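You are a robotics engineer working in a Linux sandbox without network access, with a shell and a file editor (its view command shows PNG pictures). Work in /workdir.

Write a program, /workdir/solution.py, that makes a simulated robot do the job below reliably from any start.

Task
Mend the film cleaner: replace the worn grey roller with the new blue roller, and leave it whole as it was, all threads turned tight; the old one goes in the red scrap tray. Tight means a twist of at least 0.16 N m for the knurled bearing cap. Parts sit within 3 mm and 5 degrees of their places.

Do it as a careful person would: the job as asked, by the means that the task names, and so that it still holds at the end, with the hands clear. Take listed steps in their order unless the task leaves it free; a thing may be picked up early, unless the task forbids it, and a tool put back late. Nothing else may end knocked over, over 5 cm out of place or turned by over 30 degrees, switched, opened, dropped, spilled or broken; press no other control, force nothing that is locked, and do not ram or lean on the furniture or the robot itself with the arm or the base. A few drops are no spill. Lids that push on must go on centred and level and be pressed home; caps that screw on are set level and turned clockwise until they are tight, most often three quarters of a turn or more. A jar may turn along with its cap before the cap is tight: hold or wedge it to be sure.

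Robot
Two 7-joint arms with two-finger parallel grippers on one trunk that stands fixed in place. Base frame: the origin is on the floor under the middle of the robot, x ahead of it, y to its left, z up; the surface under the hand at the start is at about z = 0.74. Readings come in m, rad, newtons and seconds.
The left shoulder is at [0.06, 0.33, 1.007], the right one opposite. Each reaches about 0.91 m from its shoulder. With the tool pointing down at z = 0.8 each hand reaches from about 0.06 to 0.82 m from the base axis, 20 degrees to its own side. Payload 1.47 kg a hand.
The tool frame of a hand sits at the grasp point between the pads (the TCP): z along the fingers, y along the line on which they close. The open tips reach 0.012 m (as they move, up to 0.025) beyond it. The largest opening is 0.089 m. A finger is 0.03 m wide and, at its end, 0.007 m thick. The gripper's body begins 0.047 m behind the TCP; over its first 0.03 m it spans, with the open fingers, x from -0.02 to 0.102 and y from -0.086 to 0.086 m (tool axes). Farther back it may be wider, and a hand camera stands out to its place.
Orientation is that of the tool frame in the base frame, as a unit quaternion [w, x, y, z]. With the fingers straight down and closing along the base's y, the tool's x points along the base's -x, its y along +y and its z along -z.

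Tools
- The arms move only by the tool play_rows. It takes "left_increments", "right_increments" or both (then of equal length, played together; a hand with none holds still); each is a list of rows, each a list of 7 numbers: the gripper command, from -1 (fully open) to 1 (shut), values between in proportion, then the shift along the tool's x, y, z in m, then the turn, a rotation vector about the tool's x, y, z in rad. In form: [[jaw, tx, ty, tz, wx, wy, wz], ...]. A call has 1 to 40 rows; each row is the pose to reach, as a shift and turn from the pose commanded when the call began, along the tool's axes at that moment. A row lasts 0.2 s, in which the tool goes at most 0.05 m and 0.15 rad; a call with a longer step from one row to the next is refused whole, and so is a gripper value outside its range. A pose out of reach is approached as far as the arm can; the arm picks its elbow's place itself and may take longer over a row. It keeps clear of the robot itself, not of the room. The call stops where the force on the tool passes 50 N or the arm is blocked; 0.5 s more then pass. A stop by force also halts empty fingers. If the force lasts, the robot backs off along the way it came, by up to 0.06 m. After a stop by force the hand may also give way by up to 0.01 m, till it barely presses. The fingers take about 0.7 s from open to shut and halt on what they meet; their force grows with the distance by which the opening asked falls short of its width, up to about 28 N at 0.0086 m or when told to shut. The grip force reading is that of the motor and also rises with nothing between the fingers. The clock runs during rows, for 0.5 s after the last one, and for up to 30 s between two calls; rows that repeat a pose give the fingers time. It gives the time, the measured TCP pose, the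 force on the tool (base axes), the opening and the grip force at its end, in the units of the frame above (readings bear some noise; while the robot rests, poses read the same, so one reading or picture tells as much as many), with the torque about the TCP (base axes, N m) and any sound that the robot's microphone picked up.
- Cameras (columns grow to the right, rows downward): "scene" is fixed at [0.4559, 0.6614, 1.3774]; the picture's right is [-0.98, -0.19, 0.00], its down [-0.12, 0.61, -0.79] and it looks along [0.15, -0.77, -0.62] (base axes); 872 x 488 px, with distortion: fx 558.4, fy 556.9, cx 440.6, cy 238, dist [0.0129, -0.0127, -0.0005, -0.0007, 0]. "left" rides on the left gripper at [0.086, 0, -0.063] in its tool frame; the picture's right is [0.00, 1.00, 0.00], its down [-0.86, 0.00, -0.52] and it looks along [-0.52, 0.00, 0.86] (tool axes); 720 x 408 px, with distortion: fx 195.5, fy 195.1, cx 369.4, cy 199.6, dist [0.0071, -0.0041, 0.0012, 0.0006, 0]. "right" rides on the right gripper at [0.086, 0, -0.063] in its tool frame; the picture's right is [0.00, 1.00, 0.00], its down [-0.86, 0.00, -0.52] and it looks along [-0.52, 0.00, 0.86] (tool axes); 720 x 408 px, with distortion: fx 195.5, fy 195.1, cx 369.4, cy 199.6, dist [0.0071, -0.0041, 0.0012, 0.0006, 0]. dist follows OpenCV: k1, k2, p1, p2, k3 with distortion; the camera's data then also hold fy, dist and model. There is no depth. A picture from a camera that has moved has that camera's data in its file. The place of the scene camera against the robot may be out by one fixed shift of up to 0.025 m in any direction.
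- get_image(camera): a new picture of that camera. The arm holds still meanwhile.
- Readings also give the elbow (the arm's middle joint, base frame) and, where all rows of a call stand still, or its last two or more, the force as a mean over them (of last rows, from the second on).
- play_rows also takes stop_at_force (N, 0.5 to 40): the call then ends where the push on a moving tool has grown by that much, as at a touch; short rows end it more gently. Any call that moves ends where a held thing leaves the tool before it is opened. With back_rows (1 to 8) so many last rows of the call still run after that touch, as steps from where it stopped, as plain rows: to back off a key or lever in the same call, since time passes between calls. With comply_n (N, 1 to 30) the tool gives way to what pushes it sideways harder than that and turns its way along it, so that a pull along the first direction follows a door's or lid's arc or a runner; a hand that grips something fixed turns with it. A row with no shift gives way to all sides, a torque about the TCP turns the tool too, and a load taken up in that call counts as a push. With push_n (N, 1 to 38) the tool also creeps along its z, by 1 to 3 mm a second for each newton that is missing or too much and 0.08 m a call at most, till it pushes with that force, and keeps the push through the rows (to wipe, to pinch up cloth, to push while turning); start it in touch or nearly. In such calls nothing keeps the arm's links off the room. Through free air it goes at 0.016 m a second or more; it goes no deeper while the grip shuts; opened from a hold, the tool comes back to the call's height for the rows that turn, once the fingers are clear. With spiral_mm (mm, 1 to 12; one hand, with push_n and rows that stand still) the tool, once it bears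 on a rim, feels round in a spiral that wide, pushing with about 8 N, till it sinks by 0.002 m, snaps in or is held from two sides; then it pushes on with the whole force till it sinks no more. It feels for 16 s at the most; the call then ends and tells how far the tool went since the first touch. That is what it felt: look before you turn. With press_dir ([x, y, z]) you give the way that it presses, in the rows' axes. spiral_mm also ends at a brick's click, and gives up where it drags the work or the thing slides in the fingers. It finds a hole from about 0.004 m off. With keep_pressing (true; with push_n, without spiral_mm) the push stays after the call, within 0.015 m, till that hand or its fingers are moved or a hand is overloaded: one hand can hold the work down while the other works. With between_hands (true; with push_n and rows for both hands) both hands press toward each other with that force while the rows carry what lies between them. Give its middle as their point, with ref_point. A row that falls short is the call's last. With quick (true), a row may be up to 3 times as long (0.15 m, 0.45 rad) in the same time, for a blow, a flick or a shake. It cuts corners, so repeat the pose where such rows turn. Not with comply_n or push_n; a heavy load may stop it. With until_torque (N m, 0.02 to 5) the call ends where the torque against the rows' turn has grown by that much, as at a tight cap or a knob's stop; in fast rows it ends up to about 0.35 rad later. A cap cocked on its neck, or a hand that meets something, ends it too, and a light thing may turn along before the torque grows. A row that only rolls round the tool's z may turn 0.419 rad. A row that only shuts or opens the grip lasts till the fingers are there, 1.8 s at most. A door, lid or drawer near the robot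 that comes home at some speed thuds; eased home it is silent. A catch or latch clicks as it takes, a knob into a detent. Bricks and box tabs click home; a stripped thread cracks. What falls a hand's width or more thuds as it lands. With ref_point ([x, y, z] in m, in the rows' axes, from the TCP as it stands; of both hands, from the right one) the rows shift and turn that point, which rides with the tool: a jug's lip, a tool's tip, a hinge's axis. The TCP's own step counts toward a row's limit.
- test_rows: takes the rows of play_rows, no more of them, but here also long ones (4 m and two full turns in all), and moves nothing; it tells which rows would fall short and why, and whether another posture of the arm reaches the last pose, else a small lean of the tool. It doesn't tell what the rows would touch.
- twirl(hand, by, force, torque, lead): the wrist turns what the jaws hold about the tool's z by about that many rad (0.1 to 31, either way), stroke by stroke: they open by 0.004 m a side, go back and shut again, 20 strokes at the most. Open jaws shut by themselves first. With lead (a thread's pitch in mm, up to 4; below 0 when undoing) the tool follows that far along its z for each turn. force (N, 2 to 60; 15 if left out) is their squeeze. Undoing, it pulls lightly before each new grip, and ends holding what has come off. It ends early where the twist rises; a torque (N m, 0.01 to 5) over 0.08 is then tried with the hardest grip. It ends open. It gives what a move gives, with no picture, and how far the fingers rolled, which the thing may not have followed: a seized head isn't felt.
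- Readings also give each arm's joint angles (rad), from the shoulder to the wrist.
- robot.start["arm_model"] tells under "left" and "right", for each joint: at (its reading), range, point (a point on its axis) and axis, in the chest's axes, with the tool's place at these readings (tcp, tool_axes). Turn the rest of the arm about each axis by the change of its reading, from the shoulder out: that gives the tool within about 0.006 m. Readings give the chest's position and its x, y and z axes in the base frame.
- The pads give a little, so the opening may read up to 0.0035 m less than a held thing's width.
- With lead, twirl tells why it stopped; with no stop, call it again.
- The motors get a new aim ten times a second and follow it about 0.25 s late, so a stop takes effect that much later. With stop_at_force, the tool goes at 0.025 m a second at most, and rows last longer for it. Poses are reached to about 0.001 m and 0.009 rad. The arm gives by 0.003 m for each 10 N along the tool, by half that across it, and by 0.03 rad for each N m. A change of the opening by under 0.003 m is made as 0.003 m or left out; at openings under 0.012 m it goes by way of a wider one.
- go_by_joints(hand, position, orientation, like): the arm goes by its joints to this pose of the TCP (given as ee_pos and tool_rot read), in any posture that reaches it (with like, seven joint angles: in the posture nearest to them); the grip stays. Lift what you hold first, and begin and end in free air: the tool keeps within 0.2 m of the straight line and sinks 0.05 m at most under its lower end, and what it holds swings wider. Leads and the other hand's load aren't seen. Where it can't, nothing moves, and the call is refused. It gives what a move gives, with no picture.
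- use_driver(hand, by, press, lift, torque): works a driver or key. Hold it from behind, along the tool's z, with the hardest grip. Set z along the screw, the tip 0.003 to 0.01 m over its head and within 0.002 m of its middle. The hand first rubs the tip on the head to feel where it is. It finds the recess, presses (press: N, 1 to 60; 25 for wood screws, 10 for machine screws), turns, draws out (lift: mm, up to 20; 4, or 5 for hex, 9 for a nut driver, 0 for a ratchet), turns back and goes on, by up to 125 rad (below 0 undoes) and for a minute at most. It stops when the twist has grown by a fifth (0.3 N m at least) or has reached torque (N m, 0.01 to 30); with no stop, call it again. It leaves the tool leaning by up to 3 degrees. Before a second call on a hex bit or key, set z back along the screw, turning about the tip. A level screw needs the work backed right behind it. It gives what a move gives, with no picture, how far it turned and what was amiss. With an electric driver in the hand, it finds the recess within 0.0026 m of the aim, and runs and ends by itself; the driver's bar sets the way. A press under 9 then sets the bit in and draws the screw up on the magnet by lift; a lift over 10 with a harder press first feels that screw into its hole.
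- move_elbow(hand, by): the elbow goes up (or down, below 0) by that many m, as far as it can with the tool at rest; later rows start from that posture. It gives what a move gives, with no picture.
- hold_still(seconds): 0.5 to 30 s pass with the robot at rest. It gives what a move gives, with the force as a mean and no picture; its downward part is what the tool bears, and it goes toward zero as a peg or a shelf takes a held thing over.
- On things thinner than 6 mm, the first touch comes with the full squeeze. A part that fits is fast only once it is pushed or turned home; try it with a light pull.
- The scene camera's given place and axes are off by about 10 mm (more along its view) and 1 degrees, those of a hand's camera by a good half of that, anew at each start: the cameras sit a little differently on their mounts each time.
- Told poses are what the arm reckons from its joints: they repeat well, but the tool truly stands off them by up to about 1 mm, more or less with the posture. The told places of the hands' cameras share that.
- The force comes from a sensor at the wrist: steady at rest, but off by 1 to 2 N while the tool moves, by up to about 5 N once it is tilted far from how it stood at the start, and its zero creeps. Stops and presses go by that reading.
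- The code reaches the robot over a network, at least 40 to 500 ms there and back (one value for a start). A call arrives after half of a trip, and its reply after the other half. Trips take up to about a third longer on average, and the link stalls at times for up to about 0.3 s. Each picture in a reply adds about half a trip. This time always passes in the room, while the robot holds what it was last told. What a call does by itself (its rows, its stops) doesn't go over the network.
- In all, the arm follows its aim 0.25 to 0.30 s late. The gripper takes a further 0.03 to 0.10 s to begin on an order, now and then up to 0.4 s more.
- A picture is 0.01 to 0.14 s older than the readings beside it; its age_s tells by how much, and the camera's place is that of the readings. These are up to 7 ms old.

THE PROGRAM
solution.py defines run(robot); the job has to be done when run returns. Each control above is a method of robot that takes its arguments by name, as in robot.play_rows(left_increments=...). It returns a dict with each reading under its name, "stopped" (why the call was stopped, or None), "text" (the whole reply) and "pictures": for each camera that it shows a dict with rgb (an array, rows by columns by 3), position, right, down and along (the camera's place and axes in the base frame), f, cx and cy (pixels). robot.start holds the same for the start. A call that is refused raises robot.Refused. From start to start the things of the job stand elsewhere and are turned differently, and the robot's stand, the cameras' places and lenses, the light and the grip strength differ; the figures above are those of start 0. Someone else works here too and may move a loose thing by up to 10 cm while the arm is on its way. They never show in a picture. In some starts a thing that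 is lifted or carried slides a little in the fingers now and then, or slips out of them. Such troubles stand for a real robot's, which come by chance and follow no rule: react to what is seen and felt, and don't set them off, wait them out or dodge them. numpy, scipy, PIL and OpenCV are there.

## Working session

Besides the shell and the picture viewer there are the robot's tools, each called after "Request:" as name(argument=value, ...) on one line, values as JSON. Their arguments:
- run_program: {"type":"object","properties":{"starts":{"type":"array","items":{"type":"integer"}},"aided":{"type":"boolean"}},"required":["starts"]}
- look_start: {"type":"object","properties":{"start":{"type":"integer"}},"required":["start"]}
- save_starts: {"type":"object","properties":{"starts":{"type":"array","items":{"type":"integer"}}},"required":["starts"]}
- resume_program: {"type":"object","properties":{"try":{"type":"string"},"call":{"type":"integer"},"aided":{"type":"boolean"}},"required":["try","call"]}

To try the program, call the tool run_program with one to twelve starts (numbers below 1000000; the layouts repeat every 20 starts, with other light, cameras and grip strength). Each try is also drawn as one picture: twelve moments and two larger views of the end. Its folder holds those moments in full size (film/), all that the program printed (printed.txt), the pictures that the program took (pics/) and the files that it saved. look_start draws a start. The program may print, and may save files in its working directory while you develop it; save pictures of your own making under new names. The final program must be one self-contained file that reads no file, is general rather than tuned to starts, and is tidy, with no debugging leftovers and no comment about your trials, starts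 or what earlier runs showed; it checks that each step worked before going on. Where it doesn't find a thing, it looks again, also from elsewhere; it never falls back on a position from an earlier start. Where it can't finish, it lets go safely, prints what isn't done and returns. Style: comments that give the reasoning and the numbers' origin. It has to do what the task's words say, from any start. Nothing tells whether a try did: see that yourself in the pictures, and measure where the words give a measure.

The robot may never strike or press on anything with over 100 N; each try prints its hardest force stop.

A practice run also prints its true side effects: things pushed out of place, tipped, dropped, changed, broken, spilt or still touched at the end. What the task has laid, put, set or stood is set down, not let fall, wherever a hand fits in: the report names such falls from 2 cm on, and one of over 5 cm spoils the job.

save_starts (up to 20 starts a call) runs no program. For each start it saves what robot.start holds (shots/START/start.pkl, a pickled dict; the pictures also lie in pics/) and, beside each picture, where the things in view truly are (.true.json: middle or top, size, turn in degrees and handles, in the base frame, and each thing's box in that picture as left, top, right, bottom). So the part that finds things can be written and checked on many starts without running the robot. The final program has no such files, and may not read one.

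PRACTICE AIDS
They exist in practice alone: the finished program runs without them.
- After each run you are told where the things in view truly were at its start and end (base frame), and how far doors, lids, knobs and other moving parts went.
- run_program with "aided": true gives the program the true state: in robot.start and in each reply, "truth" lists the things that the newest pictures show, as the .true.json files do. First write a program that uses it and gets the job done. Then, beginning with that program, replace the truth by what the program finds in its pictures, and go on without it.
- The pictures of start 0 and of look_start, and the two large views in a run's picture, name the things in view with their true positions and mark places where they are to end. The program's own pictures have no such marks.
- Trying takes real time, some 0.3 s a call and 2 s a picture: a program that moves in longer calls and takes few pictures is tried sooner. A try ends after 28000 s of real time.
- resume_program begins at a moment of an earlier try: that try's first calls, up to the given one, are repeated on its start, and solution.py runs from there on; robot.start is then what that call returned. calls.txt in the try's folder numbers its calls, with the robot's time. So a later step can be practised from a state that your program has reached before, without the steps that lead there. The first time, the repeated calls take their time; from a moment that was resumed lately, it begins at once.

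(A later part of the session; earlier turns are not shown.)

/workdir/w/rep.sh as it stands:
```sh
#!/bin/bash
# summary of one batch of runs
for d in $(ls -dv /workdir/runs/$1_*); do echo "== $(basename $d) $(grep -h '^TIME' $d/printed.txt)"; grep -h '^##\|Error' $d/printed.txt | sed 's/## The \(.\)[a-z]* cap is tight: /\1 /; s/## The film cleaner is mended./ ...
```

Request:
run_program(starts=[40,41,42,43,44,45,46,47,48,49,50,37], aided=true)

```text
start 40: the program ran to its end; ended at 566 s after 286 calls; force stops 0; side effects: none; picture: runs/010_start40/film.png
truly, at the start (base frame, m): new blue roller middle [0.609, 0.217, 0.764], turned -33.0 degrees; knurled bearing cap middle [0.58, 0.09, 0.794], turned -90.0 degrees; knurled bearing cap middle [0.58, -0.12, 0.794], turned -90.0 degrees; worn grey roller middle [0.58, -0.015, 0.773], turned -90.0 degrees; red scrap tray top [0.61, -0.27, 0.744], turned 180.0 degrees; red scrap tray middle [0.61, -0.27, 0.754], turned 180.0 degrees; roller rest middle [0.609, 0.218, 0.753], turned -33.0 degrees
truly, at the end (base frame, m): new blue roller middle [0.58, -0.015, 0.773], turned 90.0 degrees; knurled bearing cap middle [0.487, 0.014, 0.755], turned -92.0 degrees; knurled bearing cap middle [0.45, -0.08, 0.755], turned -35.0 degrees; worn grey roller middle [0.609, -0.276, 0.76], turned 0.0 degrees; red scrap tray top [0.61, -0.27, 0.744], turned 180.0 degrees; red scrap tray middle [0.61, -0.27, 0.754], turned 180.0 degrees; roller rest middle [0.61, 0.22, 0.753], turned -33.0 degrees

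start 41: the program ran to its end; ended at 356 s after 174 calls; force stops 0; side effects: none; picture: runs/010_start41/film.png
truly, at the start (base frame, m): new blue roller middle [0.618, 0.289, 0.764], turned 24.0 degrees; knurled bearing cap middle [0.58, 0.14, 0.794], turned -90.0 degrees; knurled bearing cap middle [0.58, -0.07, 0.794], turned -90.0 degrees; worn grey roller middle [0.58, 0.035, 0.773], turned -90.0 degrees; red scrap tray top [0.61, -0.22, 0.744], turned 180.0 degrees; red scrap tray middle [0.61, -0.22, 0.754], turned 180.0 degrees
truly, at the end (base frame, m): new blue roller middle [0.618, 0.289, 0.764], turned 24.0 degrees; knurled bearing cap middle [0.449, 0.104, 0.755], turned -55.0 degrees; worn grey roller middle [0.792, 0.002, 0.756], turned -86.0 degrees; roller rest middle [0.618, 0.29, 0.753], turned 24.0 degrees; red scrap tray middle [0.61, -0.22, 0.754], turned 180.0 degrees

start 42: the program ran to its end; ended at 388 s after 170 calls; force stops 0; side effects: none; picture: runs/010_start42/film.png
truly, at the start (base frame, m): new blue roller middle [0.675, 0.31, 0.764], turned 9.0 degrees; knurled bearing cap middle [0.68, 0.19, 0.794], turned -90.0 degrees; knurled bearing cap middle [0.68, -0.02, 0.794], turned -90.0 degrees; worn grey roller middle [0.68, 0.085, 0.773], turned -90.0 degrees; red scrap tray top [0.71, -0.17, 0.744], turned 180.0 degrees; roller rest middle [0.674, 0.311, 0.753], turned 9.0 degrees; red scrap tray middle [0.71, -0.17, 0.754], turned 180.0 degrees
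truly, at the end (base frame, m): new blue roller middle [0.675, 0.31, 0.764], turned 9.0 degrees; knurled bearing cap middle [0.548, 0.154, 0.755], turned -53.0 degrees; knurled bearing cap middle [0.55, 0.02, 0.755], turned -38.0 degrees; worn grey roller middle [0.726, -0.079, 0.778], turned -98.0 degrees; red scrap tray top [0.71, -0.171, 0.744], turned 180.0 degrees; roller rest middle [0.674, 0.311, 0.753], turned 9.0 degrees; red scrap tray middle [0.71, -0.171, 0.754], turned 180.0 degrees

start 43: the program ran to its end; ended at 352 s after 182 calls; force stops 0; side effects: none; picture: runs/010_start43/film.png
truly, at the start (base frame, m): new blue roller middle [0.612, 0.27, 0.764], turned -24.0 degrees; knurled bearing cap middle [0.68, 0.14, 0.794], turned -90.0 degrees; knurled bearing cap middle [0.68, -0.07, 0.794], turned -90.0 degrees; worn grey roller middle [0.68, 0.035, 0.773], turned -90.0 degrees; red scrap tray top [0.71, -0.22, 0.744], turned 180.0 degrees; roller rest middle [0.613, 0.271, 0.753], turned -24.0 degrees; red scrap tray middle [0.71, -0.22, 0.754], turned 180.0 degrees
truly, at the end (base frame, m): new blue roller middle [0.612, 0.27, 0.764], turned -24.0 degrees; knurled bearing cap middle [0.55, 0.101, 0.755], turned -54.0 degrees; knurled bearing cap middle [0.55, -0.03, 0.755], turned -38.0 degrees; worn grey roller middle [0.715, -0.219, 0.784], turned -90.0 degrees; red scrap tray top [0.71, -0.22, 0.744], turned 180.0 degrees; roller rest middle [0.613, 0.271, 0.753], turned -24.0 degrees; red scrap tray middle [0.71, -0.22, 0.754], turned 180.0 degrees

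start 44: the program ran to its end; ended at 549 s after 301 calls; force stops 0; side effects: none; picture: runs/010_start44/film.png
truly, at the start (base frame, m): new blue roller middle [0.591, 0.295, 0.764], turned 12.0 degrees; knurled bearing cap middle [0.68, 0.14, 0.794], turned -90.0 degrees; knurled bearing cap middle [0.68, -0.07, 0.794], turned -90.0 degrees; worn grey roller middle [0.68, 0.035, 0.773], turned -90.0 degrees; red scrap tray top [0.71, -0.22, 0.744], turned 180.0 degrees; roller rest middle [0.59, 0.296, 0.753], turned 12.0 degrees; red scrap tray middle [0.71, -0.22, 0.754], turned 180.0 degrees
truly, at the end (base frame, m): new blue roller middle [0.68, 0.036, 0.773], turned 90.0 degrees; knurled bearing cap middle [0.68, 0.14, 0.794], turned 15.0 degrees; knurled bearing cap middle [0.68, -0.07, 0.794], turned 20.0 degrees; worn grey roller middle [0.699, -0.227, 0.76], turned 0.0 degrees; red scrap tray top [0.706, -0.225, 0.744], turned 180.0 degrees; roller rest middle [0.59, 0.296, 0.753], turned 12.0 degrees; red scrap tray middle [0.706, -0.225, 0.754], turned 180.0 degrees

start 45: the program ran to its end; ended at 716 s after 300 calls; force stops 0; side effects: none; picture: runs/010_start45/film.png
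truly, at the start (base frame, m): new blue roller middle [0.49, 0.27, 0.764], turned -1.0 degrees; knurled bearing cap middle [0.58, 0.14, 0.794], turned -90.0 degrees; knurled bearing cap middle [0.58, -0.07, 0.794], turned -90.0 degrees; worn grey roller middle [0.58, 0.035, 0.773], turned -90.0 degrees; red scrap tray top [0.61, -0.22, 0.744], turned 180.0 degrees; roller rest middle [0.49, 0.271, 0.753], turned -1.0 degrees; red scrap tray middle [0.61, -0.22, 0.754], turned 180.0 degrees
truly, at the end (base frame, m): new blue roller middle [0.58, 0.035, 0.773], turned 90.0 degrees; knurled bearing cap middle [0.58, 0.14, 0.794], turned 7.0 degrees; knurled bearing cap middle [0.58, -0.07, 0.794], turned 7.0 degrees; worn grey roller middle [0.614, -0.217, 0.76], turned 0.0 degrees; red scrap tray top [0.611, -0.22, 0.744], turned 180.0 degrees; roller rest middle [0.494, 0.273, 0.753], turned 0.0 degrees; red scrap tray middle [0.611, -0.22, 0.754], turned 180.0 degrees

start 46: the program ran to its end; ended at 670 s after 345 calls; force stops 0; side effects: none; picture: runs/010_start46/film.png
truly, at the start (base frame, m): new blue roller middle [0.541, 0.387, 0.764], turned -8.0 degrees; knurled bearing cap middle [0.63, 0.24, 0.794], turned -90.0 degrees; knurled bearing cap middle [0.63, 0.03, 0.794], turned -90.0 degrees; worn grey roller middle [0.63, 0.135, 0.773], turned -90.0 degrees; red scrap tray top [0.66, -0.12, 0.744], turned 180.0 degrees; red scrap tray middle [0.66, -0.12, 0.754], turned 180.0 degrees; roller rest middle [0.541, 0.389, 0.753], turned -8.0 degrees
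truly, at the end (base frame, m): new blue roller middle [0.63, 0.135, 0.773], turned 90.0 degrees; knurled bearing cap middle [0.63, 0.24, 0.794], turned 2.0 degrees; knurled bearing cap middle [0.586, -0.051, 0.755], turned 13.0 degrees; worn grey roller middle [0.665, -0.134, 0.76], turned 0.0 degrees; red scrap tray top [0.662, -0.131, 0.744], turned 179.0 degrees; roller rest middle [0.541, 0.388, 0.753], turned -8.0 degrees; red scrap tray middle [0.662, -0.131, 0.754], turned 179.0 degrees; leaflet middle [0.884, 0.214, 0.873], turned -106.0 degrees

start 47: the program ran to its end; ended at 578 s after 293 calls; force stops 0; side effects: none; picture: runs/010_start47/film.png
truly, at the start (base frame, m): new blue roller middle [0.636, 0.309, 0.764], turned -12.0 degrees; knurled bearing cap middle [0.63, 0.14, 0.794], turned -90.0 degrees; knurled bearing cap middle [0.63, -0.07, 0.794], turned -90.0 degrees; worn grey roller middle [0.63, 0.035, 0.773], turned -90.0 degrees; red scrap tray top [0.66, -0.22, 0.744], turned 180.0 degrees; red scrap tray middle [0.66, -0.22, 0.754], turned 180.0 degrees; roller rest middle [0.636, 0.31, 0.753], turned -12.0 degrees
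truly, at the end (base frame, m): new blue roller middle [0.63, 0.035, 0.773], turned 90.0 degrees; knurled bearing cap middle [0.63, 0.14, 0.794], turned 9.0 degrees; knurled bearing cap middle [0.63, -0.07, 0.794], turned 3.0 degrees; worn grey roller middle [0.662, -0.224, 0.76], turned 0.0 degrees; red scrap tray top [0.66, -0.22, 0.744], turned 180.0 degrees; roller rest middle [0.636, 0.31, 0.753], turned -12.0 degrees; red scrap tray middle [0.66, -0.22, 0.754], turned 180.0 degrees

start 48: the program ran to its end; ended at 665 s after 322 calls; force stops 0; side effects: none; picture: runs/010_start48/film.png
truly, at the start (base frame, m): new blue roller middle [0.614, 0.26, 0.764], turned 22.0 degrees; knurled bearing cap middle [0.58, 0.09, 0.794], turned -90.0 degrees; knurled bearing cap middle [0.58, -0.12, 0.794], turned -90.0 degrees; worn grey roller middle [0.58, -0.015, 0.773], turned -90.0 degrees; red scrap tray top [0.61, -0.27, 0.744], turned 180.0 degrees; red scrap tray middle [0.61, -0.27, 0.754], turned 180.0 degrees; roller rest middle [0.614, 0.261, 0.753], turned 22.0 degrees
truly, at the end (base frame, m): new blue roller middle [0.58, -0.016, 0.773], turned 90.0 degrees; knurled bearing cap middle [0.58, 0.09, 0.794], turned -73.0 degrees; knurled bearing cap middle [0.58, -0.12, 0.794], turned 10.0 degrees; worn grey roller middle [0.612, -0.273, 0.76], turned 0.0 degrees; red scrap tray top [0.611, -0.27, 0.744], turned 180.0 degrees; red scrap tray middle [0.611, -0.27, 0.754], turned 180.0 degrees; roller rest middle [0.613, 0.262, 0.753], turned 22.0 degrees

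start 49: the program ran to its end; ended at 674 s after 305 calls; force stops 0; side effects: none; picture: runs/010_start49/film.png
truly, at the start (base frame, m): new blue roller middle [0.555, 0.146, 0.764], turned -1.0 degrees; knurled bearing cap middle [0.58, 0.04, 0.794], turned -90.0 degrees; knurled bearing cap middle [0.58, -0.17, 0.794], turned -90.0 degrees; worn grey roller middle [0.58, -0.065, 0.773], turned -90.0 degrees; red scrap tray top [0.61, -0.32, 0.744], turned 180.0 degrees; roller rest middle [0.555, 0.147, 0.753], turned -1.0 degrees; red scrap tray middle [0.61, -0.32, 0.754], turned 180.0 degrees
truly, at the end (base frame, m): new blue roller middle [0.58, -0.065, 0.773], turned 90.0 degrees; knurled bearing cap middle [0.58, 0.04, 0.794], turned 7.0 degrees; knurled bearing cap middle [0.58, -0.17, 0.794], turned -70.0 degrees; worn grey roller middle [0.61, -0.321, 0.76], turned 0.0 degrees; red scrap tray top [0.611, -0.32, 0.744], turned 180.0 degrees; red scrap tray middle [0.611, -0.32, 0.754], turned 180.0 degrees; roller rest middle [0.555, 0.148, 0.753], turned -1.0 degrees; thick gold punch middle [0.655, 0.881, 0.764], turned -90.0 degrees

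start 50: the program ran to its end; ended at 297 s after 141 calls; force stops 0; side effects: none; picture: runs/010_start50/film.png
truly, at the start (base frame, m): new blue roller middle [0.506, 0.213, 0.764], turned 18.0 degrees; knurled bearing cap middle [0.58, 0.09, 0.794], turned -90.0 degrees; knurled bearing cap middle [0.58, -0.12, 0.794], turned -90.0 degrees; worn grey roller middle [0.58, -0.015, 0.773], turned -90.0 degrees; red scrap tray top [0.61, -0.27, 0.744], turned 180.0 degrees; roller rest middle [0.506, 0.215, 0.753], turned 18.0 degrees; red scrap tray middle [0.61, -0.27, 0.754], turned 180.0 degrees; leaflet middle [0.777, 0.031, 0.873], turned -92.0 degrees
truly, at the end (base frame, m): new blue roller middle [0.506, 0.213, 0.764], turned 18.0 degrees; knurled bearing cap middle [0.553, 0.173, 0.755], turned 20.0 degrees; knurled bearing cap middle [0.58, -0.12, 0.794], turned -90.0 degrees; worn grey roller middle [0.58, -0.015, 0.773], turned -90.0 degrees; red scrap tray top [0.61, -0.27, 0.744], turned 180.0 degrees; red scrap tray middle [0.61, -0.27, 0.754], turned 180.0 degrees; roller rest middle [0.506, 0.215, 0.753], turned 18.0 degrees

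start 37: the program ran to its end; ended at 612 s after 318 calls; force stops 0; side effects: none; picture: runs/010_start37/film.png
truly, at the start (base frame, m): new blue roller middle [0.573, 0.23, 0.764], turned -30.0 degrees; knurled bearing cap middle [0.63, 0.09, 0.794], turned -90.0 degrees; knurled bearing cap middle [0.63, -0.12, 0.794], turned -90.0 degrees; worn grey roller middle [0.63, -0.015, 0.773], turned -90.0 degrees; red scrap tray top [0.66, -0.27, 0.744], turned 180.0 degrees; roller rest middle [0.574, 0.231, 0.753], turned -30.0 degrees; red scrap tray middle [0.66, -0.27, 0.754], turned 180.0 degrees
truly, at the end (base frame, m): new blue roller middle [0.63, -0.015, 0.773], turned 90.0 degrees; knurled bearing cap middle [0.63, 0.09, 0.794], turned 10.0 degrees; knurled bearing cap middle [0.63, -0.12, 0.794], turned -63.0 degrees; worn grey roller middle [0.662, -0.274, 0.76], turned 0.0 degrees; red scrap tray top [0.661, -0.27, 0.744], turned 180.0 degrees; red scrap tray middle [0.661, -0.27, 0.754], turned 180.0 degrees; roller rest middle [0.573, 0.23, 0.753], turned -30.0 degrees
```

```bash
cd /workdir; w/rep.sh 010 | sed 's/## Trying to //g; s/## //g'
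```

```text
== 010_start37 TIME 612.0
INJECT r scrap_grey_roller.go 0.1|lay the grey roller in the tray: the part slipped out of the fingers.|l 3.0 0.28|INJECT r start_cap.travel.go 0.92|screw the right cap tight: the part slipped out of the fingers.|r 3.0 0.31|OK|
== 010_start40 TIME 565.0
INJECT r scrap_grey_roller.pick_roller.feel 1|lay the grey roller in the tray: the part slipped out of the fingers.|INJECT l fit_blue_roller.pick_roller.feel 1|fit the blue roller: the part slipped out of the fingers.|INJECT l refit_cap.pick_cap.go 1|screw the left cap tight: the part slipped out of the fingers.|screw the left cap tight: the cap is nowhere to be seen.|screw the left cap tight: the cap is nowhere to be seen.|screw the left cap tight: the cap is nowhere to be seen.|Not done: screw the left cap tight; screw the right cap tight.|
== 010_start41 TIME 356.3
INJECT r scrap_grey_roller.go 0.25|lay the grey roller in the tray: the part slipped out of the fingers.|lay the grey roller in the tray: the fingers shut to 0.0000 m, not to 0.032 m.|lay the grey roller in the tray: the place is beyond the right hand's reach.|lay the grey roller in the tray: the place is beyond the right hand's reach.|Not done: lay the grey roller in the tray; fit the blue roller; screw the left cap tight; screw the right cap tight.|
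== 010_start42 TIME 387.5
INJECT r scrap_grey_roller.go 0.6|lay the grey roller in the tray: the part slipped out of the fingers.|lay the grey roller in the tray: the place is beyond the right hand's reach.|lay the grey roller in the tray: the place is beyond the right hand's reach.|lay the grey roller in the tray: the place is beyond the right hand's reach.|Not done: lay the grey roller in the tray; fit the blue roller; screw the left cap tight; screw the right cap tight.|
== 010_start43 TIME 352.0
INJECT r scrap_grey_roller.go 1|lay the grey roller in the tray: the part slipped out of the fingers.|lay the grey roller in the tray: the place is beyond the right hand's reach.|lay the grey roller in the tray: the place is beyond the right hand's reach.|lay the grey roller in the tray: the place is beyond the right hand's reach.|Not done: lay the grey roller in the tray; fit the blue roller; screw the left cap tight; screw the right cap tight.|
== 010_start44 TIME 549.1
INJECT r scrap_grey_roller.travel.go 0.5|lay the grey roller in the tray: the part slipped out of the fingers.|l 3.0 0.28|INJECT r start_cap.travel.go 0.3|screw the right cap tight: the part slipped out of the fingers.|r 3.0 0.29|OK|
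== 010_start45 TIME 714.7
INJECT r scrap_grey_roller.travel.go 1|lay the grey roller in the tray: the part slipped out of the fingers.|INJECT l fit_blue_roller.go 0.15|fit the blue roller: the part slipped out of the fingers.|l 3.0 0.28|r 3.0 0.28|OK|
== 010_start46 TIME 669.9
lay the grey roller in the tray: the part slipped out of the fingers.|lay the grey roller in the tray: the grey roller didn't come down on the tray's floor.|INJECT l fit_blue_roller.go 0.4|fit the blue roller: the part slipped out of the fingers.|l 3.0 0.28|INJECT r start_cap.travel.go 0.7|screw the right cap tight: the part slipped out of the fingers.|screw the right cap tight: the right hand fell short of its pose.|screw the right cap tight: the right hand fell short of its pose.|screw the right cap tight: the right hand fell short of its pose.|Not done: screw the right cap tight.|
== 010_start47 TIME 577.6
INJECT l fit_blue_roller.go 0.65|fit the blue roller: the part slipped out of the fingers.|l 3.0 0.29|INJECT r refit_cap.pick_cap.go 0.6|screw the right cap tight: the part slipped out of the fingers.|r 3.0 0.27|OK|
== 010_start48 TIME 664.5
INJECT l unscrew.feel 1|take the left cap off: the part slipped out of the fingers.|INJECT l fit_blue_roller.go 0.85|fit the blue roller: the part slipped out of the fingers.|l 3.0 0.29|r 3.0 0.26|OK|
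== 010_start49 TIME 673.0
INJECT r unscrew.feel 1|take the right cap off: the part slipped out of the fingers.|INJECT r remove_cap.travel.go 1|take the right cap off: the part slipped out of the fingers.|l 3.0 0.29|r 3.0 0.26|OK|
== 010_start50 TIME 296.6
INJECT l remove_cap.travel.go 0.4|take the left cap off: the part slipped out of the fingers.|take the left cap off: the cap is nowhere to be seen.|take the left cap off: the cap is nowhere to be seen.|take the left cap off: the cap is nowhere to be seen.|Not done: take the left cap off; measure the right cap; take the right cap off; lay the grey roller in the tray; fit the blue roller; screw the left cap tight; screw t|
```

```bash
cd /workdir; cat w/sol.py
```

```text
"""Mend the film cleaner: swap its worn grey roller for the new blue one.

The roller's axle lies in two slotted studs, each closed by a knurled screw cap. Each hand
unscrews the cap on its side and stands it on the table. The grey roller is laid in the red
tray, the blue one in the slots, and each cap is screwed tight on its own stud again.

Everything is found with the hands' cameras, which are first calibrated on the brass dot that
marks the middle of a cap; heights and the studs' axes are then felt. A step that fails its
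check is begun anew by looking for its thing. Units are m, rad, N and N m, in the base frame.
"""
from contextlib import suppress
from functools import partial
from itertools import combinations, product

import cv2
import numpy as np
from scipy import ndimage
from scipy.optimize import least_squares
from scipy.spatial.transform import Rotation

TAU = 2 * np.pi
UP = np.array([0.0, 0.0, 1.0])

# The parts' sizes, measured on the parts.
CAP_SPACING = 0.21
CAP_WIDTH, CAP_HEIGHT, DOT_RADIUS = 0.035, 0.030, 0.0058
CAP_TOP = 0.069                     # a tight cap's top over the table
PITCH, TURNS = 0.0015, 3            # the caps' thread
ON_THREAD = PITCH * TURNS           # a cap stands this much higher on the start of its thread,
ON_RIM = 0.0095                     # and this much when it has landed on the stud's rim
AXLE_HEIGHT = 0.033                 # a fitted roller's axis over the table
ROLLER_RADIUS, ROLLER_LENGTH, ROLLER_BEVEL = 0.016, 0.15, 0.0015        # the coloured sleeve alone
TRAY_LENGTH, TRAY_WIDTH, TRAY_HEIGHT, TRAY_FLOOR = 0.28, 0.10, 0.028, 0.004


# ---------------------------------------------------------------- geometry

def unit(v):
    return v / np.linalg.norm(v, axis=-1, keepdims=True)


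def level(angle):
    """The level direction(s) of that heading."""
    return np.stack([np.cos(angle), np.sin(angle), np.zeros_like(angle)], -1)


def heading(v):
    return float(np.arctan2(v[1], v[0]))


def spokes(count):
    return level(np.arange(count) * TAU / count)


def at(point, z):
    return np.array([point[0], point[1], z])


def apart(a, b):
    """Distance as seen from above."""
    return float(np.hypot(a[0] - b[0], a[1] - b[1]))


def askew(a, b):
    """The angle between two lines of these headings."""
    return abs((a - b + TAU / 4) % np.pi - TAU / 4)


def nearest(things, point, within):
    things = [thing for thing in things if apart(thing, point) < within]
    return min(things, key=lambda thing: apart(thing, point), default=None)


def crossing(eye_a, point_a, eye_b, point_b):
    """Where two lines of sight come closest, and by how much they miss each other."""
    ways = np.column_stack([point_a - eye_a, eye_b - point_b])
    s, t = np.linalg.lstsq(ways, eye_b - eye_a, rcond=None)[0]
    a, b = eye_a + s * ways[:, 0], eye_b - t * ways[:, 1]
    return (a + b) / 2, np.linalg.norm(a - b)


def grid(centre, half, pitch):
    """A level square of points."""
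    steps = np.arange(-round(half / pitch), round(half / pitch) + 1) * pitch
    return np.stack(np.broadcast_arrays(centre[0] + steps[:, None], centre[1] + steps, centre[2]), -1)


def ring(inner, outer):
    radius = np.hypot(*np.mgrid[-outer:outer + 1, -outer:outer + 1])
    return ((radius >= inner) & (radius <= outer)).astype(np.uint8)


# ---------------------------------------------------------------- seeing

class View:
    """A picture with its camera. `mount` corrects the camera's told pose (a shift and a
    rotation vector in its own axes), `gain` its brightness and colour cast."""

    def __init__(self, picture, mount, gain=1.0):
        self.picture, self.gain = picture, gain
        told = Rotation.from_matrix(np.column_stack([picture[k] for k in ("right", "down", "along")]))
        self.eye = picture["position"] + told.apply(mount[:3])
        self.axes = (told * Rotation.from_rotvec(mount[3:])).as_matrix()
        self.focal = np.array([picture["f"], picture.get("fy", picture["f"])])
        self.middle = np.array([picture["cx"], picture["cy"]])
        self.size = np.array(picture["rgb"].shape[1::-1])

    def rgb(self):
        return (self.picture["rgb"] * self.gain).astype(np.float32)

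    def distort(self, xy):
        k1, k2, p1, p2, k3 = self.picture.get("dist", np.zeros(5))
        x, y = xy[..., 0], xy[..., 1]
        r2 = x * x + y * y
        radial = 1 + r2 * (k1 + r2 * (k2 + r2 * k3))
        return np.stack([x * radial + 2 * p1 * x * y + p2 * (r2 + 2 * x * x),
                         y * radial + 2 * p2 * x * y + p1 * (r2 + 2 * y * y)], -1)

    def project(self, points):
        local = (points - self.eye) @ self.axes
        limit = 0.6 * self.size / self.focal        # the lens model holds only near the picture
        xy = np.clip(local[..., :2] / np.maximum(local[..., 2:], 1e-4), -limit, limit)
        return self.distort(xy) * self.focal + self.middle

    def rays(self, pixels):
        xy = seen = (pixels - self.middle) / self.focal
        for _ in range(8):
            xy = xy + seen - self.distort(xy)
        return unit(np.concatenate([xy, np.ones_like(xy[..., :1])], -1) @ self.axes.T)

    def on_plane(self, pixels, z):
        rays = self.rays(pixels)
        return self.eye + rays * (z - self.eye[2]) / np.minimum(rays[..., 2:], -0.01)

    def sample(self, points):
        """The colours at a 2-D array of points; NaN outside the picture."""
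        pixels = self.project(points).astype(np.float32)
        return cv2.remap(self.rgb(), pixels, None, cv2.INTER_LINEAR, borderValue=(np.nan,) * 3)


def find_dots(view, around, reach):
    """The caps' dots within `reach` of a point, taken to lie at that point's height.

    Seen from straight above, a dot is brighter and yellower than the whole ring of dark knob
    11 to 12 mm from its middle. Both are ratios, so the light doesn't matter."""
    points = grid(around, reach + 0.014, 0.001)
    rgb = view.sample(points)
    log = np.log(cv2.GaussianBlur(np.nan_to_num(rgb), (0, 0), 1.2) + 10)
    red, yellow, knob = log[..., 0], log[..., 0] - log[..., 2], ring(11, 12)
    brighter = cv2.erode(red, ring(0, 2)) - cv2.dilate(red, knob)
    yellower = cv2.dilate(yellow, ring(0, 5)) - cv2.dilate(yellow, knob)
    in_view = cv2.dilate(np.isnan(rgb[..., 0]).astype(np.uint8), knob) == 0
    score = np.where((brighter > 0.1) & (yellower > 0.05) & in_view, brighter + yellower, 0)
    peaks = (score > 0.45) & (score == ndimage.maximum_filter(score, 25))
    dots = [centre_dot(view, point) for point in points[peaks]]
    return [dot for dot in dots if dot is not None]


def centre_dot(view, dot):
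    """The middle of the dot's edge, traced on spokes; None unless it is round and of its size."""
    ways, radii = spokes(36), np.arange(0.002, 0.0105, 0.00025)
    for _ in range(3):
        red = view.sample(dot + ways[:, None] * radii[:, None])[..., 0]
        fall = -ndimage.gaussian_filter1d(red, 1.5, axis=1, order=1, mode="nearest")
        weight = np.maximum(fall - fall.max(1, keepdims=True) / 2, 1e-9)
        edge = weight @ radii / weight.sum(1)
        shift = 2 * edge @ ways / len(ways)
        if not np.linalg.norm(shift) < DOT_RADIUS:
            return None
        dot = dot + shift
    is_round = np.std(edge - ways @ shift) < 0.0008
    return dot if is_round and 0.65 < edge.mean() / DOT_RADIUS < 1.5 else None


def find_cleaners(view, around, reach):
    """The middle and heading of each pair of dots that lie as far apart as the two studs."""
    return [np.r_[(a + b) / 2, heading(a - b)] for a, b in combinations(find_dots(view, around, reach), 2)
            if abs(apart(a, b) - CAP_SPACING) < 0.025]


def calibrate(sightings, dot, height_doubt):
    """The camera's mount and a dot's place from (picture, pixel) sightings of that dot.

    Each term is divided by its expected size: 6 mm and half a degree for the mount, as the
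    cameras' data say, and 0.2 mm plus 1 mrad for a line of sight."""
    def misfit(x):
        terms = [x[:3] / 0.006, x[3:6] / 0.009, (x[6:] - dot) / [0.03, 0.03, height_doubt]]
        for picture, pixel in sightings:
            view = View(picture, x[:6])
            line = x[6:] - view.eye
            terms.append(np.cross(view.rays(pixel), line) / (0.0002 + 0.001 * np.linalg.norm(line)))
        return np.concatenate(terms)
    x = least_squares(misfit, np.r_[np.zeros(6), dot], loss="soft_l1", x_scale=0.005).x
    return x[:6], x[6:]


def blueness(rgb):
    """With the worn roller balanced to a grey of 120, this is 60 on the new roller in full
    light, 25 in the fingers' shade and 0 or less elsewhere, even on a bluish table."""
    return rgb[..., 2] - 1.35 * rgb[..., 1]


def likeness(rgb, colour):
    """From 0 to 1, how well each pixel suits the blue roller, the red tray or the grey roller."""
    r, g, b = np.moveaxis(rgb + 5, -1, 0)
    if colour == "blue":
        return np.clip((blueness(rgb) - 10) / 15, 0, 1)
    if colour == "red":                                 # g - b takes brass and wood out
        return np.clip((r - g - abs(g - b) - 15) / 25, 0, 1)
    # The cleaner's plate is a grey 0.13 colder than the roller's, its highlights are brighter.
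    tint = np.hypot(np.log(r / b) - 0.03, np.log(r / g) - 0.015)
    return np.clip((0.14 - tint) / 0.06, 0, 1) * (g > 45) * (g < 190)


def find_bars(colour, view, around, reach):
    """x, y, z and heading of each roller or tray of that colour near a point, taken to lie at
    that point's height. Seen from straight above, the colour has to fill the thing's rectangle
    and to be missing from a band round it; a perfect match scores 1, a half-hidden one 0.5."""
    is_tray = colour == "red"
    length, width = (TRAY_LENGTH, TRAY_WIDTH) if is_tray else (ROLLER_LENGTH, 2 * ROLLER_RADIUS)
    points = grid(around, reach + length / 2, 0.002)
    like = likeness(cv2.GaussianBlur(np.nan_to_num(view.sample(points)), (0, 0), 0.8), colour)
    offsets, angles, scores = grid(np.zeros(3), 0.65 * length, 0.002), np.arange(90) * np.pi / 90, []
    for angle in angles:
        beyond = np.maximum(abs(offsets @ level(angle)) - length / 2,
                            abs(offsets @ level(angle + TAU / 4)) - width / 2)
        inside = np.interp(beyond, [-0.004, 0], [1, 0])
        band = np.interp(beyond, [0, 0.004, 0.02], [0, 1, 0])
        scores.append(cv2.filter2D(like, -1, inside / inside.sum() - band / band.sum()))
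    best = np.max(scores, 0)
    peaks = (best > 0.55) & (best == ndimage.maximum_filter(best, 41))
    return list(np.column_stack([points[peaks], angles[np.argmax(scores, 0)[peaks]]]))


def fit_blue_roller(view, guess):
    """The blue roller's exact x, y, z, heading and slope near a guess of the first four, or None.

    Its outline and that of a cylinder of its size must reach equally far in each direction of
    the picture, which holds however much of its middle the fingers hide."""
    blue = cv2.GaussianBlur(blueness(view.rgb()), (0, 0), 0.8)
    solid = cv2.dilate(cv2.erode(blue, ring(0, 2)), ring(0, 4)) > 13
    halfway = (cv2.dilate(blue, ring(0, 3)) + cv2.erode(blue, ring(0, 3))) / 2      # a blurred edge
    pixels = np.argwhere(solid & (blue > np.clip(halfway, 5, 35)))[:, ::-1]
    offsets = view.on_plane(pixels, guess[2]) - guess[:3]
    pixels = pixels[(abs(offsets @ level(guess[3])) < ROLLER_LENGTH)
                    & (abs(offsets @ level(guess[3] + TAU / 4)) < 2 * ROLLER_RADIUS)]
    if len(pixels) < 500:
        return None
    ends = view.project(guess[:3] + np.outer([0.05, -0.05], level(guess[3])))
    ways = level(heading(ends[1] - ends[0]) + np.arange(72) * TAU / 72)[:, :2].T
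    reach = (pixels @ ways).max(0) + 0.4                # the edge lies beyond the pixels' middles
    doubt = np.array([0.02, 0.02, 0.01, 0.2, 0.05])

    def misfit(x):
        *centre, angle, slope = np.r_[guess[:4], 0] + x * doubt
        axis, side = np.cos(slope) * level(angle) + np.sin(slope) * UP, level(angle + TAU / 4)
        circle = spokes(48)[:, :2] @ [side, np.cross(axis, side)]
        rims = np.vstack([centre + end * (ROLLER_LENGTH / 2 - ROLLER_BEVEL + cut) * axis + (ROLLER_RADIUS - cut) * circle
                          for end in (-1, 1) for cut in (0, ROLLER_BEVEL)])
        return np.r_[(view.project(rims) @ ways).max(0) - reach, x]
    fit = least_squares(misfit, np.zeros(5), loss="soft_l1")
    return np.r_[guess[:4], 0] + fit.x * doubt if np.mean(abs(fit.fun)) < 2 else None      # pixels


# ---------------------------------------------------------------- moving

JAW_SPAN = 0.089
TIP_REACH = 0.0240                  # shut fingertips beyond the TCP, measured by touch
# The wrist's roll is counted from where the camera faces away from the shoulder, which is the
# last joint's dead zone. These bounds keep about 0.4 rad clear of that joint's stops.
ROLL_MIN, ROLL_MAX = 0.69, TAU - 0.69
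STROKE = ROLL_MAX - ROLL_MIN


class Failed(Exception):
    """A step didn't work; the message says what was seen or felt."""


def attitude(pose):
    """The tool's orientation. A pose is x, y, z, the heading that the hand's camera faces, and
    the lean from straight down as the x and y of a rotation vector."""
    return Rotation.from_rotvec([pose[4], pose[5], 0]) * Rotation.from_euler("yz", [np.pi, pose[3]])


class Hand:
    """An arm with its gripper and camera, moved by poses in the base frame."""

    def __init__(self, robot, name):
        self.robot, self.name, self.reply = robot, name, robot.start
        self.side = 1 if name == "left" else -1
        self.shoulder = np.add(robot.start["chest position"], robot.start["arm_model"][name]["point"][0])
        self.home = self.shoulder + [0.5, 0.16 * self.side, -0.06]      # above and beside the work
        # `pose` is where the tool is meant to be. Rows count from the pose last commanded, which
        # the robot doesn't tell; `aim` is the reckoning of that.
        self.pose = self.aim = self.measured()
        self.opening, self.holding = JAW_SPAN, False
        self.mount, self.gain = np.zeros(6), 1.0

    def read(self, key):
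        return np.array(self.reply[f"{self.name}_{key}"])

    def look(self):
        return View(self.robot.get_image(camera=self.name)["pictures"][self.name], self.mount, self.gain)

    def roll(self, point, facing):
        return (facing - heading(point[:3] - self.shoulder)) % TAU

    def pose_at(self, point, roll, lean=(0, 0)):
        return np.r_[point[:3], heading(point[:3] - self.shoulder) + roll, lean[:2]]

    def measured(self):
        point, tool = self.read("ee_pos"), Rotation.from_quat(np.roll(self.read("tool_rot"), -1))
        axis = tool.apply(UP)
        lean = np.arccos(min(1, -axis[2])) * level(heading(axis) - TAU / 4)
        facing = heading((Rotation.from_rotvec(-lean) * tool).apply([-1, 0, 0]))
        return self.pose_at(point, self.roll(point, facing), lean)

    def stretch(self, pose):
        """From shoulder to wrist, which lies 0.247 m behind the TCP and 0.076 m off the tool's
        axis (arm model). The straight arm spans 0.649 m."""
< truncated lines 322-548 >
...n(JAW_SPAN)
        for roll, height in ((first, 0.03), (np.pi, 0.006), (last, 0.006)):
            top = sight(hand.pose_at(top + height * UP, roll))
        # Last, the dot is put where the end of a held roller's sleeve shows over the slots.
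        outward = self.outward(hand)
        top = sight(hand.astride(top - 0.07 * outward, heading(-outward), ROLLER_GRIP))
        picture, pixel = sightings[-1]
        self.seen_studs[hand] = View(picture, hand.mount).on_plane(pixel, top[2])
        self.studs[hand] = self.caps[hand] = top
        self.table = top[2] - CAP_TOP
        # The worn roller serves as a grey card.
        strip = at(top, self.table + AXLE_HEIGHT) - np.outer(np.linspace(0.055, 0.155, 100), outward)
        hand.gain = 120 / np.nanmedian(View(sightings[0][0], hand.mount).sample(strip[None])[0], axis=0)

    # ------------------------------------------------------------ the caps

    def cap_stands(self, hand, rise):
        """Whether the cap between the fingers stands `rise` over its tight place. The camera sees
        the dot 52 degrees from above, so 2 mm of height shift it by 2.6 mm."""
        place = self.studs[hand] + rise * UP
        return nearest(find_dots(hand.look(), place, 0.02), place, 0.0028) is not None

    def unscrew(self, hand):
        """Turn the cap stroke by stroke until it lifts off its stud."""
        for stroke in range(8):
            rise = min(ON_THREAD, PITCH * stroke * STROKE / TAU)
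            hand.regrip(self.studs[hand] + (CAP_GRIP + rise) * UP, ROLL_MIN)
            before = hand.measured()
            hand.screw(STROKE)
            # The cap pulls the yielding hand onto its axis along the line on which the fingers
            # close; the lines at the two ends of a stroke cross, and so fix that axis.
            ends = np.array([before, hand.measured()])
            lines = level(ends[:, 3] + TAU / 4)[:, :2]
            axis = np.linalg.solve(lines, np.sum(lines * ends[:, :2], axis=1))
            self.studs[hand] = at(axis, self.studs[hand][2])
            if (stroke + 1) * STROKE > TURNS * TAU and not hand.feel(self.carry_z, 6):
                return
        raise Failed("the cap doesn't come off its stud")

    def pick_cap(self, hand):
        """Take this hand's cap, from its stud or from wherever it stands, and lift it."""
        def find(view, around, reach):
            others = self.caps.get(self.other(hand), self.studs[self.other(hand)])
            return [dot for dot in find_dots(view, around, reach) if apart(dot, others) > 0.025]

        hand.open(0.07)
        cap = self.caps[hand] = self.approach(hand, "cap", find, self.caps[hand],
                                              lambda dot: hand.pose_at(dot + 0.035 * UP, np.pi))
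        on_stud = apart(cap, self.studs[hand]) < 0.015
        if on_stud:
            cap = self.studs[hand]
        hand.go(hand.pose_at(cap + 0.028 * UP, np.pi))
        if hand.feel(cap[2] + CAP_GRIP, 6):
            raise Failed("the fingers met something beside the cap")
        if on_stud:
            self.unscrew(hand)
        else:       # two grips crosswise push it onto the tool's axis
            hand.grip(CAP_WIDTH)
            hand.open(0.06)
            hand.regrip(cap + CAP_GRIP * UP, 1.5 * np.pi)
            hand.go(raised(hand.pose, max(self.carry_z, hand.pose[2] + 0.02)))

    def free_spot(self, hand):
        """A bare bit of table for a cap, clear of the plate, which reaches 0.08 m to the front."""
        outward = self.outward(hand)
        front = hand.side * np.cross(UP, outward)
        spots = [at(self.studs[hand], self.table) + ahead * front + aside * outward
                 for ahead in (0.13, 0.17) for aside in (-0.04, 0.0, 0.05)]
        view = self.survey(hand, spots[0])
        for spot in spots:      # over 4 mm, shade changes a colour by a few percent, an edge by far more
            log = np.log(cv2.GaussianBlur(view.sample(grid(spot, 0.036, 0.002)), (0, 0), 1) + 10)
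            if np.max(np.hypot(*np.gradient(log, axis=(0, 1)))) < 0.06:
                return spot
        raise Failed("there is no bare spot in front of the cleaner")

    def remove_cap(self, hand):
        spot = self.free_spot(hand)
        self.pick_cap(hand)
        self.caps[hand] = top = spot + CAP_HEIGHT * UP
        hand.travel(hand.pose_at(top + 0.015 * UP, hand.roll(hand.pose, hand.pose[3])), self.carry_z)
        if not hand.feel(top[2] - 0.005, 3):
            raise Failed("the cap didn't meet the table")
        hand.open(0.06)
        hand.go(raised(hand.pose, top[2] + 0.035))
        if nearest(find_dots(hand.look(), top, 0.02), top, 0.01) is None:
            raise Failed("the cap doesn't stand where it was set down")

    def start_cap(self, hand):
        """Lower the held cap onto the start of its thread, feeling round if it lands on the rim."""
        stud = self.studs[hand]
        hand.travel(hand.pose_at(at(stud, self.carry_z), ROLL_MAX), hand.pose[2])
        self.caps[hand] = stud
        if not hand.feel(stud[2], 3):
            raise Failed("the cap didn't meet its stud")
        if not self.cap_stands(hand, ON_THREAD):
            hand.play([hand.aim] * 2, push_n=5, spiral_mm=4)
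            if not self.cap_stands(hand, ON_THREAD):
                raise Failed("the cap doesn't sink onto its thread")

    def refit_cap(self, hand):
        self.pick_cap(hand)
        self.start_cap(hand)
        grip, turned = self.studs[hand] + CAP_GRIP * UP, 0.0
        for _ in range(6):
            hand.regrip(grip + max(0, ON_THREAD - PITCH * turned / TAU) * UP, ROLL_MAX)
            # The thread takes only under a light push: 1.2 mm of the arm's give make 4 N.
            hand.pose = start = raised(hand.pose, hand.pose[2] - 0.0012)
            # A stop takes effect late, so the stroke that may end the thread goes slowly.
            step = 0.41 if turned + STROKE < TURNS * TAU - 1 else 0.13
            stopped = hand.screw(-STROKE, step, until_torque=0.12)
            turned += start[3] - hand.pose[3]
            if stopped:
                break
        if not stopped or turned < (TURNS - 0.5) * TAU:
            raise Failed(f"the cap {'binds' if stopped else 'still spins'} after {turned / TAU:.1f} turns")
        hand.regrip(grip, np.pi + 0.5)
        twists = []
        for _ in range(22):     # the twist builds up over the thread's last half radian
            hand.screw(-0.04)
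            twists.append(hand.read("torque")[2])
            if twists[-1] >= SNUG:
                break
        hand.open(0.06)
        twist = max(twists) - hand.read("torque")[2]        # the open hand reads the sensor's zero
        if twist < TIGHT + 0.04 or not self.cap_stands(hand, 0):
            raise Failed(f"the cap isn't home at a twist of {twist:.2f} N m")
        print(f"The {hand.name} cap is tight: {turned / TAU:.1f} turns, {twist:.2f} N m.")

    # ------------------------------------------------------------ the rollers

    def pick_roller(self, hand, colour):
        """Take a roller by its middle, wherever it lies, and lift it."""
        def grip_pose(roller):
            """Of the two ways round, that which is less of a turn from the way over the slots."""
            wanted = hand.roll(self.seat(), heading(-self.outward(hand)))
            facing = min(roller[3], roller[3] + np.pi, key=lambda way: abs(hand.roll(roller, way) - wanted))
            return hand.astride(at(roller, max(roller[2], self.table + ROLLER_RADIUS)), facing, ROLLER_GRIP)

        name, find = f"{colour} roller", partial(find_bars, colour)
        if colour not in self.rollers:      # the spare lies somewhere beside the cleaner
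            beside = at(self.studs[hand] + 0.12 * self.outward(hand), self.table + 0.024)
            self.rollers[colour] = self.seek(hand, name, find, beside)
        hand.open(0.07)
        roller = self.approach(hand, name, find, self.rollers[colour],
                               lambda roller: raised(grip_pose(roller), roller[2] + 0.08))
        if apart(roller, self.seat()) < 0.02 and askew(roller[3], self.seat()[3]) < 0.06:
            roller = self.seat()
        self.rollers[colour] = roller
        hand.go(raised(grip_pose(roller), roller[2] + 0.05))
        if colour == "blue":
            roller = fit_blue_roller(hand.look(), roller)
            if roller is None or apart(roller, self.rollers[colour]) > 0.02:
                raise Failed("the blue roller is no longer under the hand")
        pose = grip_pose(roller)
        hand.open(0.052)
        hand.go(raised(pose, pose[2] + 0.035))
        if hand.feel(pose[2], 6):           # the tips stand on what the roller lies on
            hand.go(raised(hand.pose, hand.pose[2] + 0.005))
        hand.grip(2 * ROLLER_RADIUS)
        if hand.feel(max(self.carry_z - 0.005, hand.pose[2] + 0.02), 12):       # it weighs 2.4 N
            raise Failed(f"the {name} is caught on something")

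    def scrap_grey_roller(self, hand):
        find = partial(find_bars, "red")
        rim = self.table + TRAY_HEIGHT
        beside = at(self.studs[hand] + 0.15 * self.outward(hand), rim)
        self.tray = raised(self.seek(hand, "red tray", find, beside if self.tray is None else self.tray), rim)
        self.rollers.setdefault("grey", self.seat())
        self.pick_roller(hand, "grey")
        z = hand.pose[2] - ROLLER_GRIP
        # Held across the tray, the roller leaves both of its ends in view, and shows if it was moved.
        for _ in range(TRIES):
            across = self.tray[3] + TAU / 4
            across += np.pi * round((hand.pose[3] - across) / np.pi)
            hand.go(hand.astride(at(self.tray, z), across, ROLLER_GRIP))
            self.rollers["grey"] = raised(self.tray, self.table + TRAY_FLOOR + ROLLER_RADIUS)
            seen = nearest(find(hand.look(), self.tray[:3], 0.15), self.tray, 0.15)
            if seen is None:
                raise Failed("the tray is no longer under the hand")
            moved, self.tray = apart(seen, self.tray) > 0.01, seen
            if not moved:
                break
        along = min(self.tray[3], self.tray[3] + np.pi, key=lambda way: abs(hand.roll(self.tray, way) - np.pi))
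        self.rollers["grey"] = place = raised(self.tray, self.table + TRAY_FLOOR + ROLLER_RADIUS)
        hand.travel(hand.astride(at(place, rim + ROLLER_RADIUS + 0.008), along, ROLLER_GRIP), hand.pose[2])
        if not hand.feel(place[2], 5) or hand.pose[2] > place[2] + ROLLER_GRIP + 0.012:
            raise Failed("the grey roller didn't come down on the tray's floor")
        hand.open(0.046)
        hand.go(raised(hand.pose, self.clear_z))
        view = self.survey(hand, place)
        tray = nearest(find(view, self.tray[:3], 0.15), self.tray, 0.15)
        if tray is None or nearest(find_bars("grey", view, at(tray, place[2]), 0.05), tray, 0.04) is None:
            raise Failed("the grey roller isn't seen in the tray")

    def fit_blue_roller(self, hand):
        """Lay the new roller in the slots. Its round axle centres itself across them, but its
        collars have only 1.5 mm of play along them, so it is aimed by its own picture."""
        self.pick_roller(hand, "blue")
        outward = self.outward(hand)
        seat = at(self.seen_studs[hand] - outward * CAP_SPACING / 2, self.table + AXLE_HEIGHT)
        side = np.cross(outward, UP)
        hand.go(hand.astride(at(seat, hand.pose[2] - ROLLER_GRIP), heading(-outward), ROLLER_GRIP))
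        self.rollers["blue"] = self.seat()
        over, nudge = hand.pose[2], np.zeros(3)
        for _ in range(8):
            held = hand.pose[:3] + attitude(hand.pose).apply(UP) * ROLLER_GRIP
            roller = fit_blue_roller(hand.look(), np.r_[held, heading(outward)])
            if roller is None:
                raise Failed("the blue roller isn't seen in the fingers")
            if abs(roller[4]) > 0.04:       # it has tipped in the fingers
                hand.go(hand.pose - np.r_[np.zeros(4), roller[4] * side[:2]])
                continue
            home = hand.pose + np.r_[seat + nudge - roller[:3], np.zeros(3)]
            hand.go(raised(home, home[2] + 0.028))      # the collars are then just over the studs
            hand.feel(home[2] - 0.006, 7)
            if hand.pose[2] < home[2] + 0.004:
                break
            # A collar has landed: on the end that the roller lies too far towards.
            end = np.sign(hand.read("torque") @ side)
            nudge -= 0.0015 * end * outward
            hand.go(raised(hand.pose, over))
        else:
            raise Failed("the blue roller doesn't sink into the slots")
        hand.open(0.052)
        hand.go(raised(hand.pose, over))
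        roller = fit_blue_roller(hand.look(), np.r_[seat, heading(outward)])
        if roller is None or apart(roller, seat) > 0.004 or roller[2] > seat[2] + 0.004:
            raise Failed("the blue roller isn't seen lying in the slots")

    # ------------------------------------------------------------ the course of the work

    def let_go(self, hand):
        """Set down whatever the hand holds, where it is, and withdraw."""
        with suppress(Failed, self.robot.Refused):
            if hand.holding:
                hand.feel(self.table + TIP_REACH, 5)
        with suppress(Failed, self.robot.Refused):
            hand.open(max(hand.opening, 0.052))
        with suppress(Failed, self.robot.Refused):
            hand.rest(self.clear_z)

    def attempt(self, what, step, hand):
        for _ in range(TRIES):
            try:
                self.other(hand).rest(self.clear_z)
                joints = hand.read("joint angles")
                if joints[1] < 0 or abs(joints[2]) > 1.4:
                    hand.rest(self.clear_z)
                step(hand)
                return True
            except (Failed, self.robot.Refused) as trouble:
                print(f"Trying to {what}: {trouble}.")
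                self.let_go(hand)
        return False

    def run(self):
        steps = [("find the film cleaner", self.locate_cleaner, self.left),
                 ("measure the left cap", self.measure_cap, self.left),
                 ("take the left cap off", self.remove_cap, self.left),
                 ("measure the right cap", self.measure_cap, self.right),
                 ("take the right cap off", self.remove_cap, self.right),
                 ("lay the grey roller in the tray", self.scrap_grey_roller, self.right),
                 ("fit the blue roller", self.fit_blue_roller, self.left),
                 ("screw the left cap tight", self.refit_cap, self.left),
                 ("screw the right cap tight", self.refit_cap, self.right)]
        while steps and self.attempt(*steps[0]):
            steps.pop(0)
        for hand in self.hands:
            self.let_go(hand)
        print("Not done: " + "; ".join(step[0] for step in steps) + "." if steps else "The film cleaner is mended.")


def run(robot):
    Job(robot).run()
```

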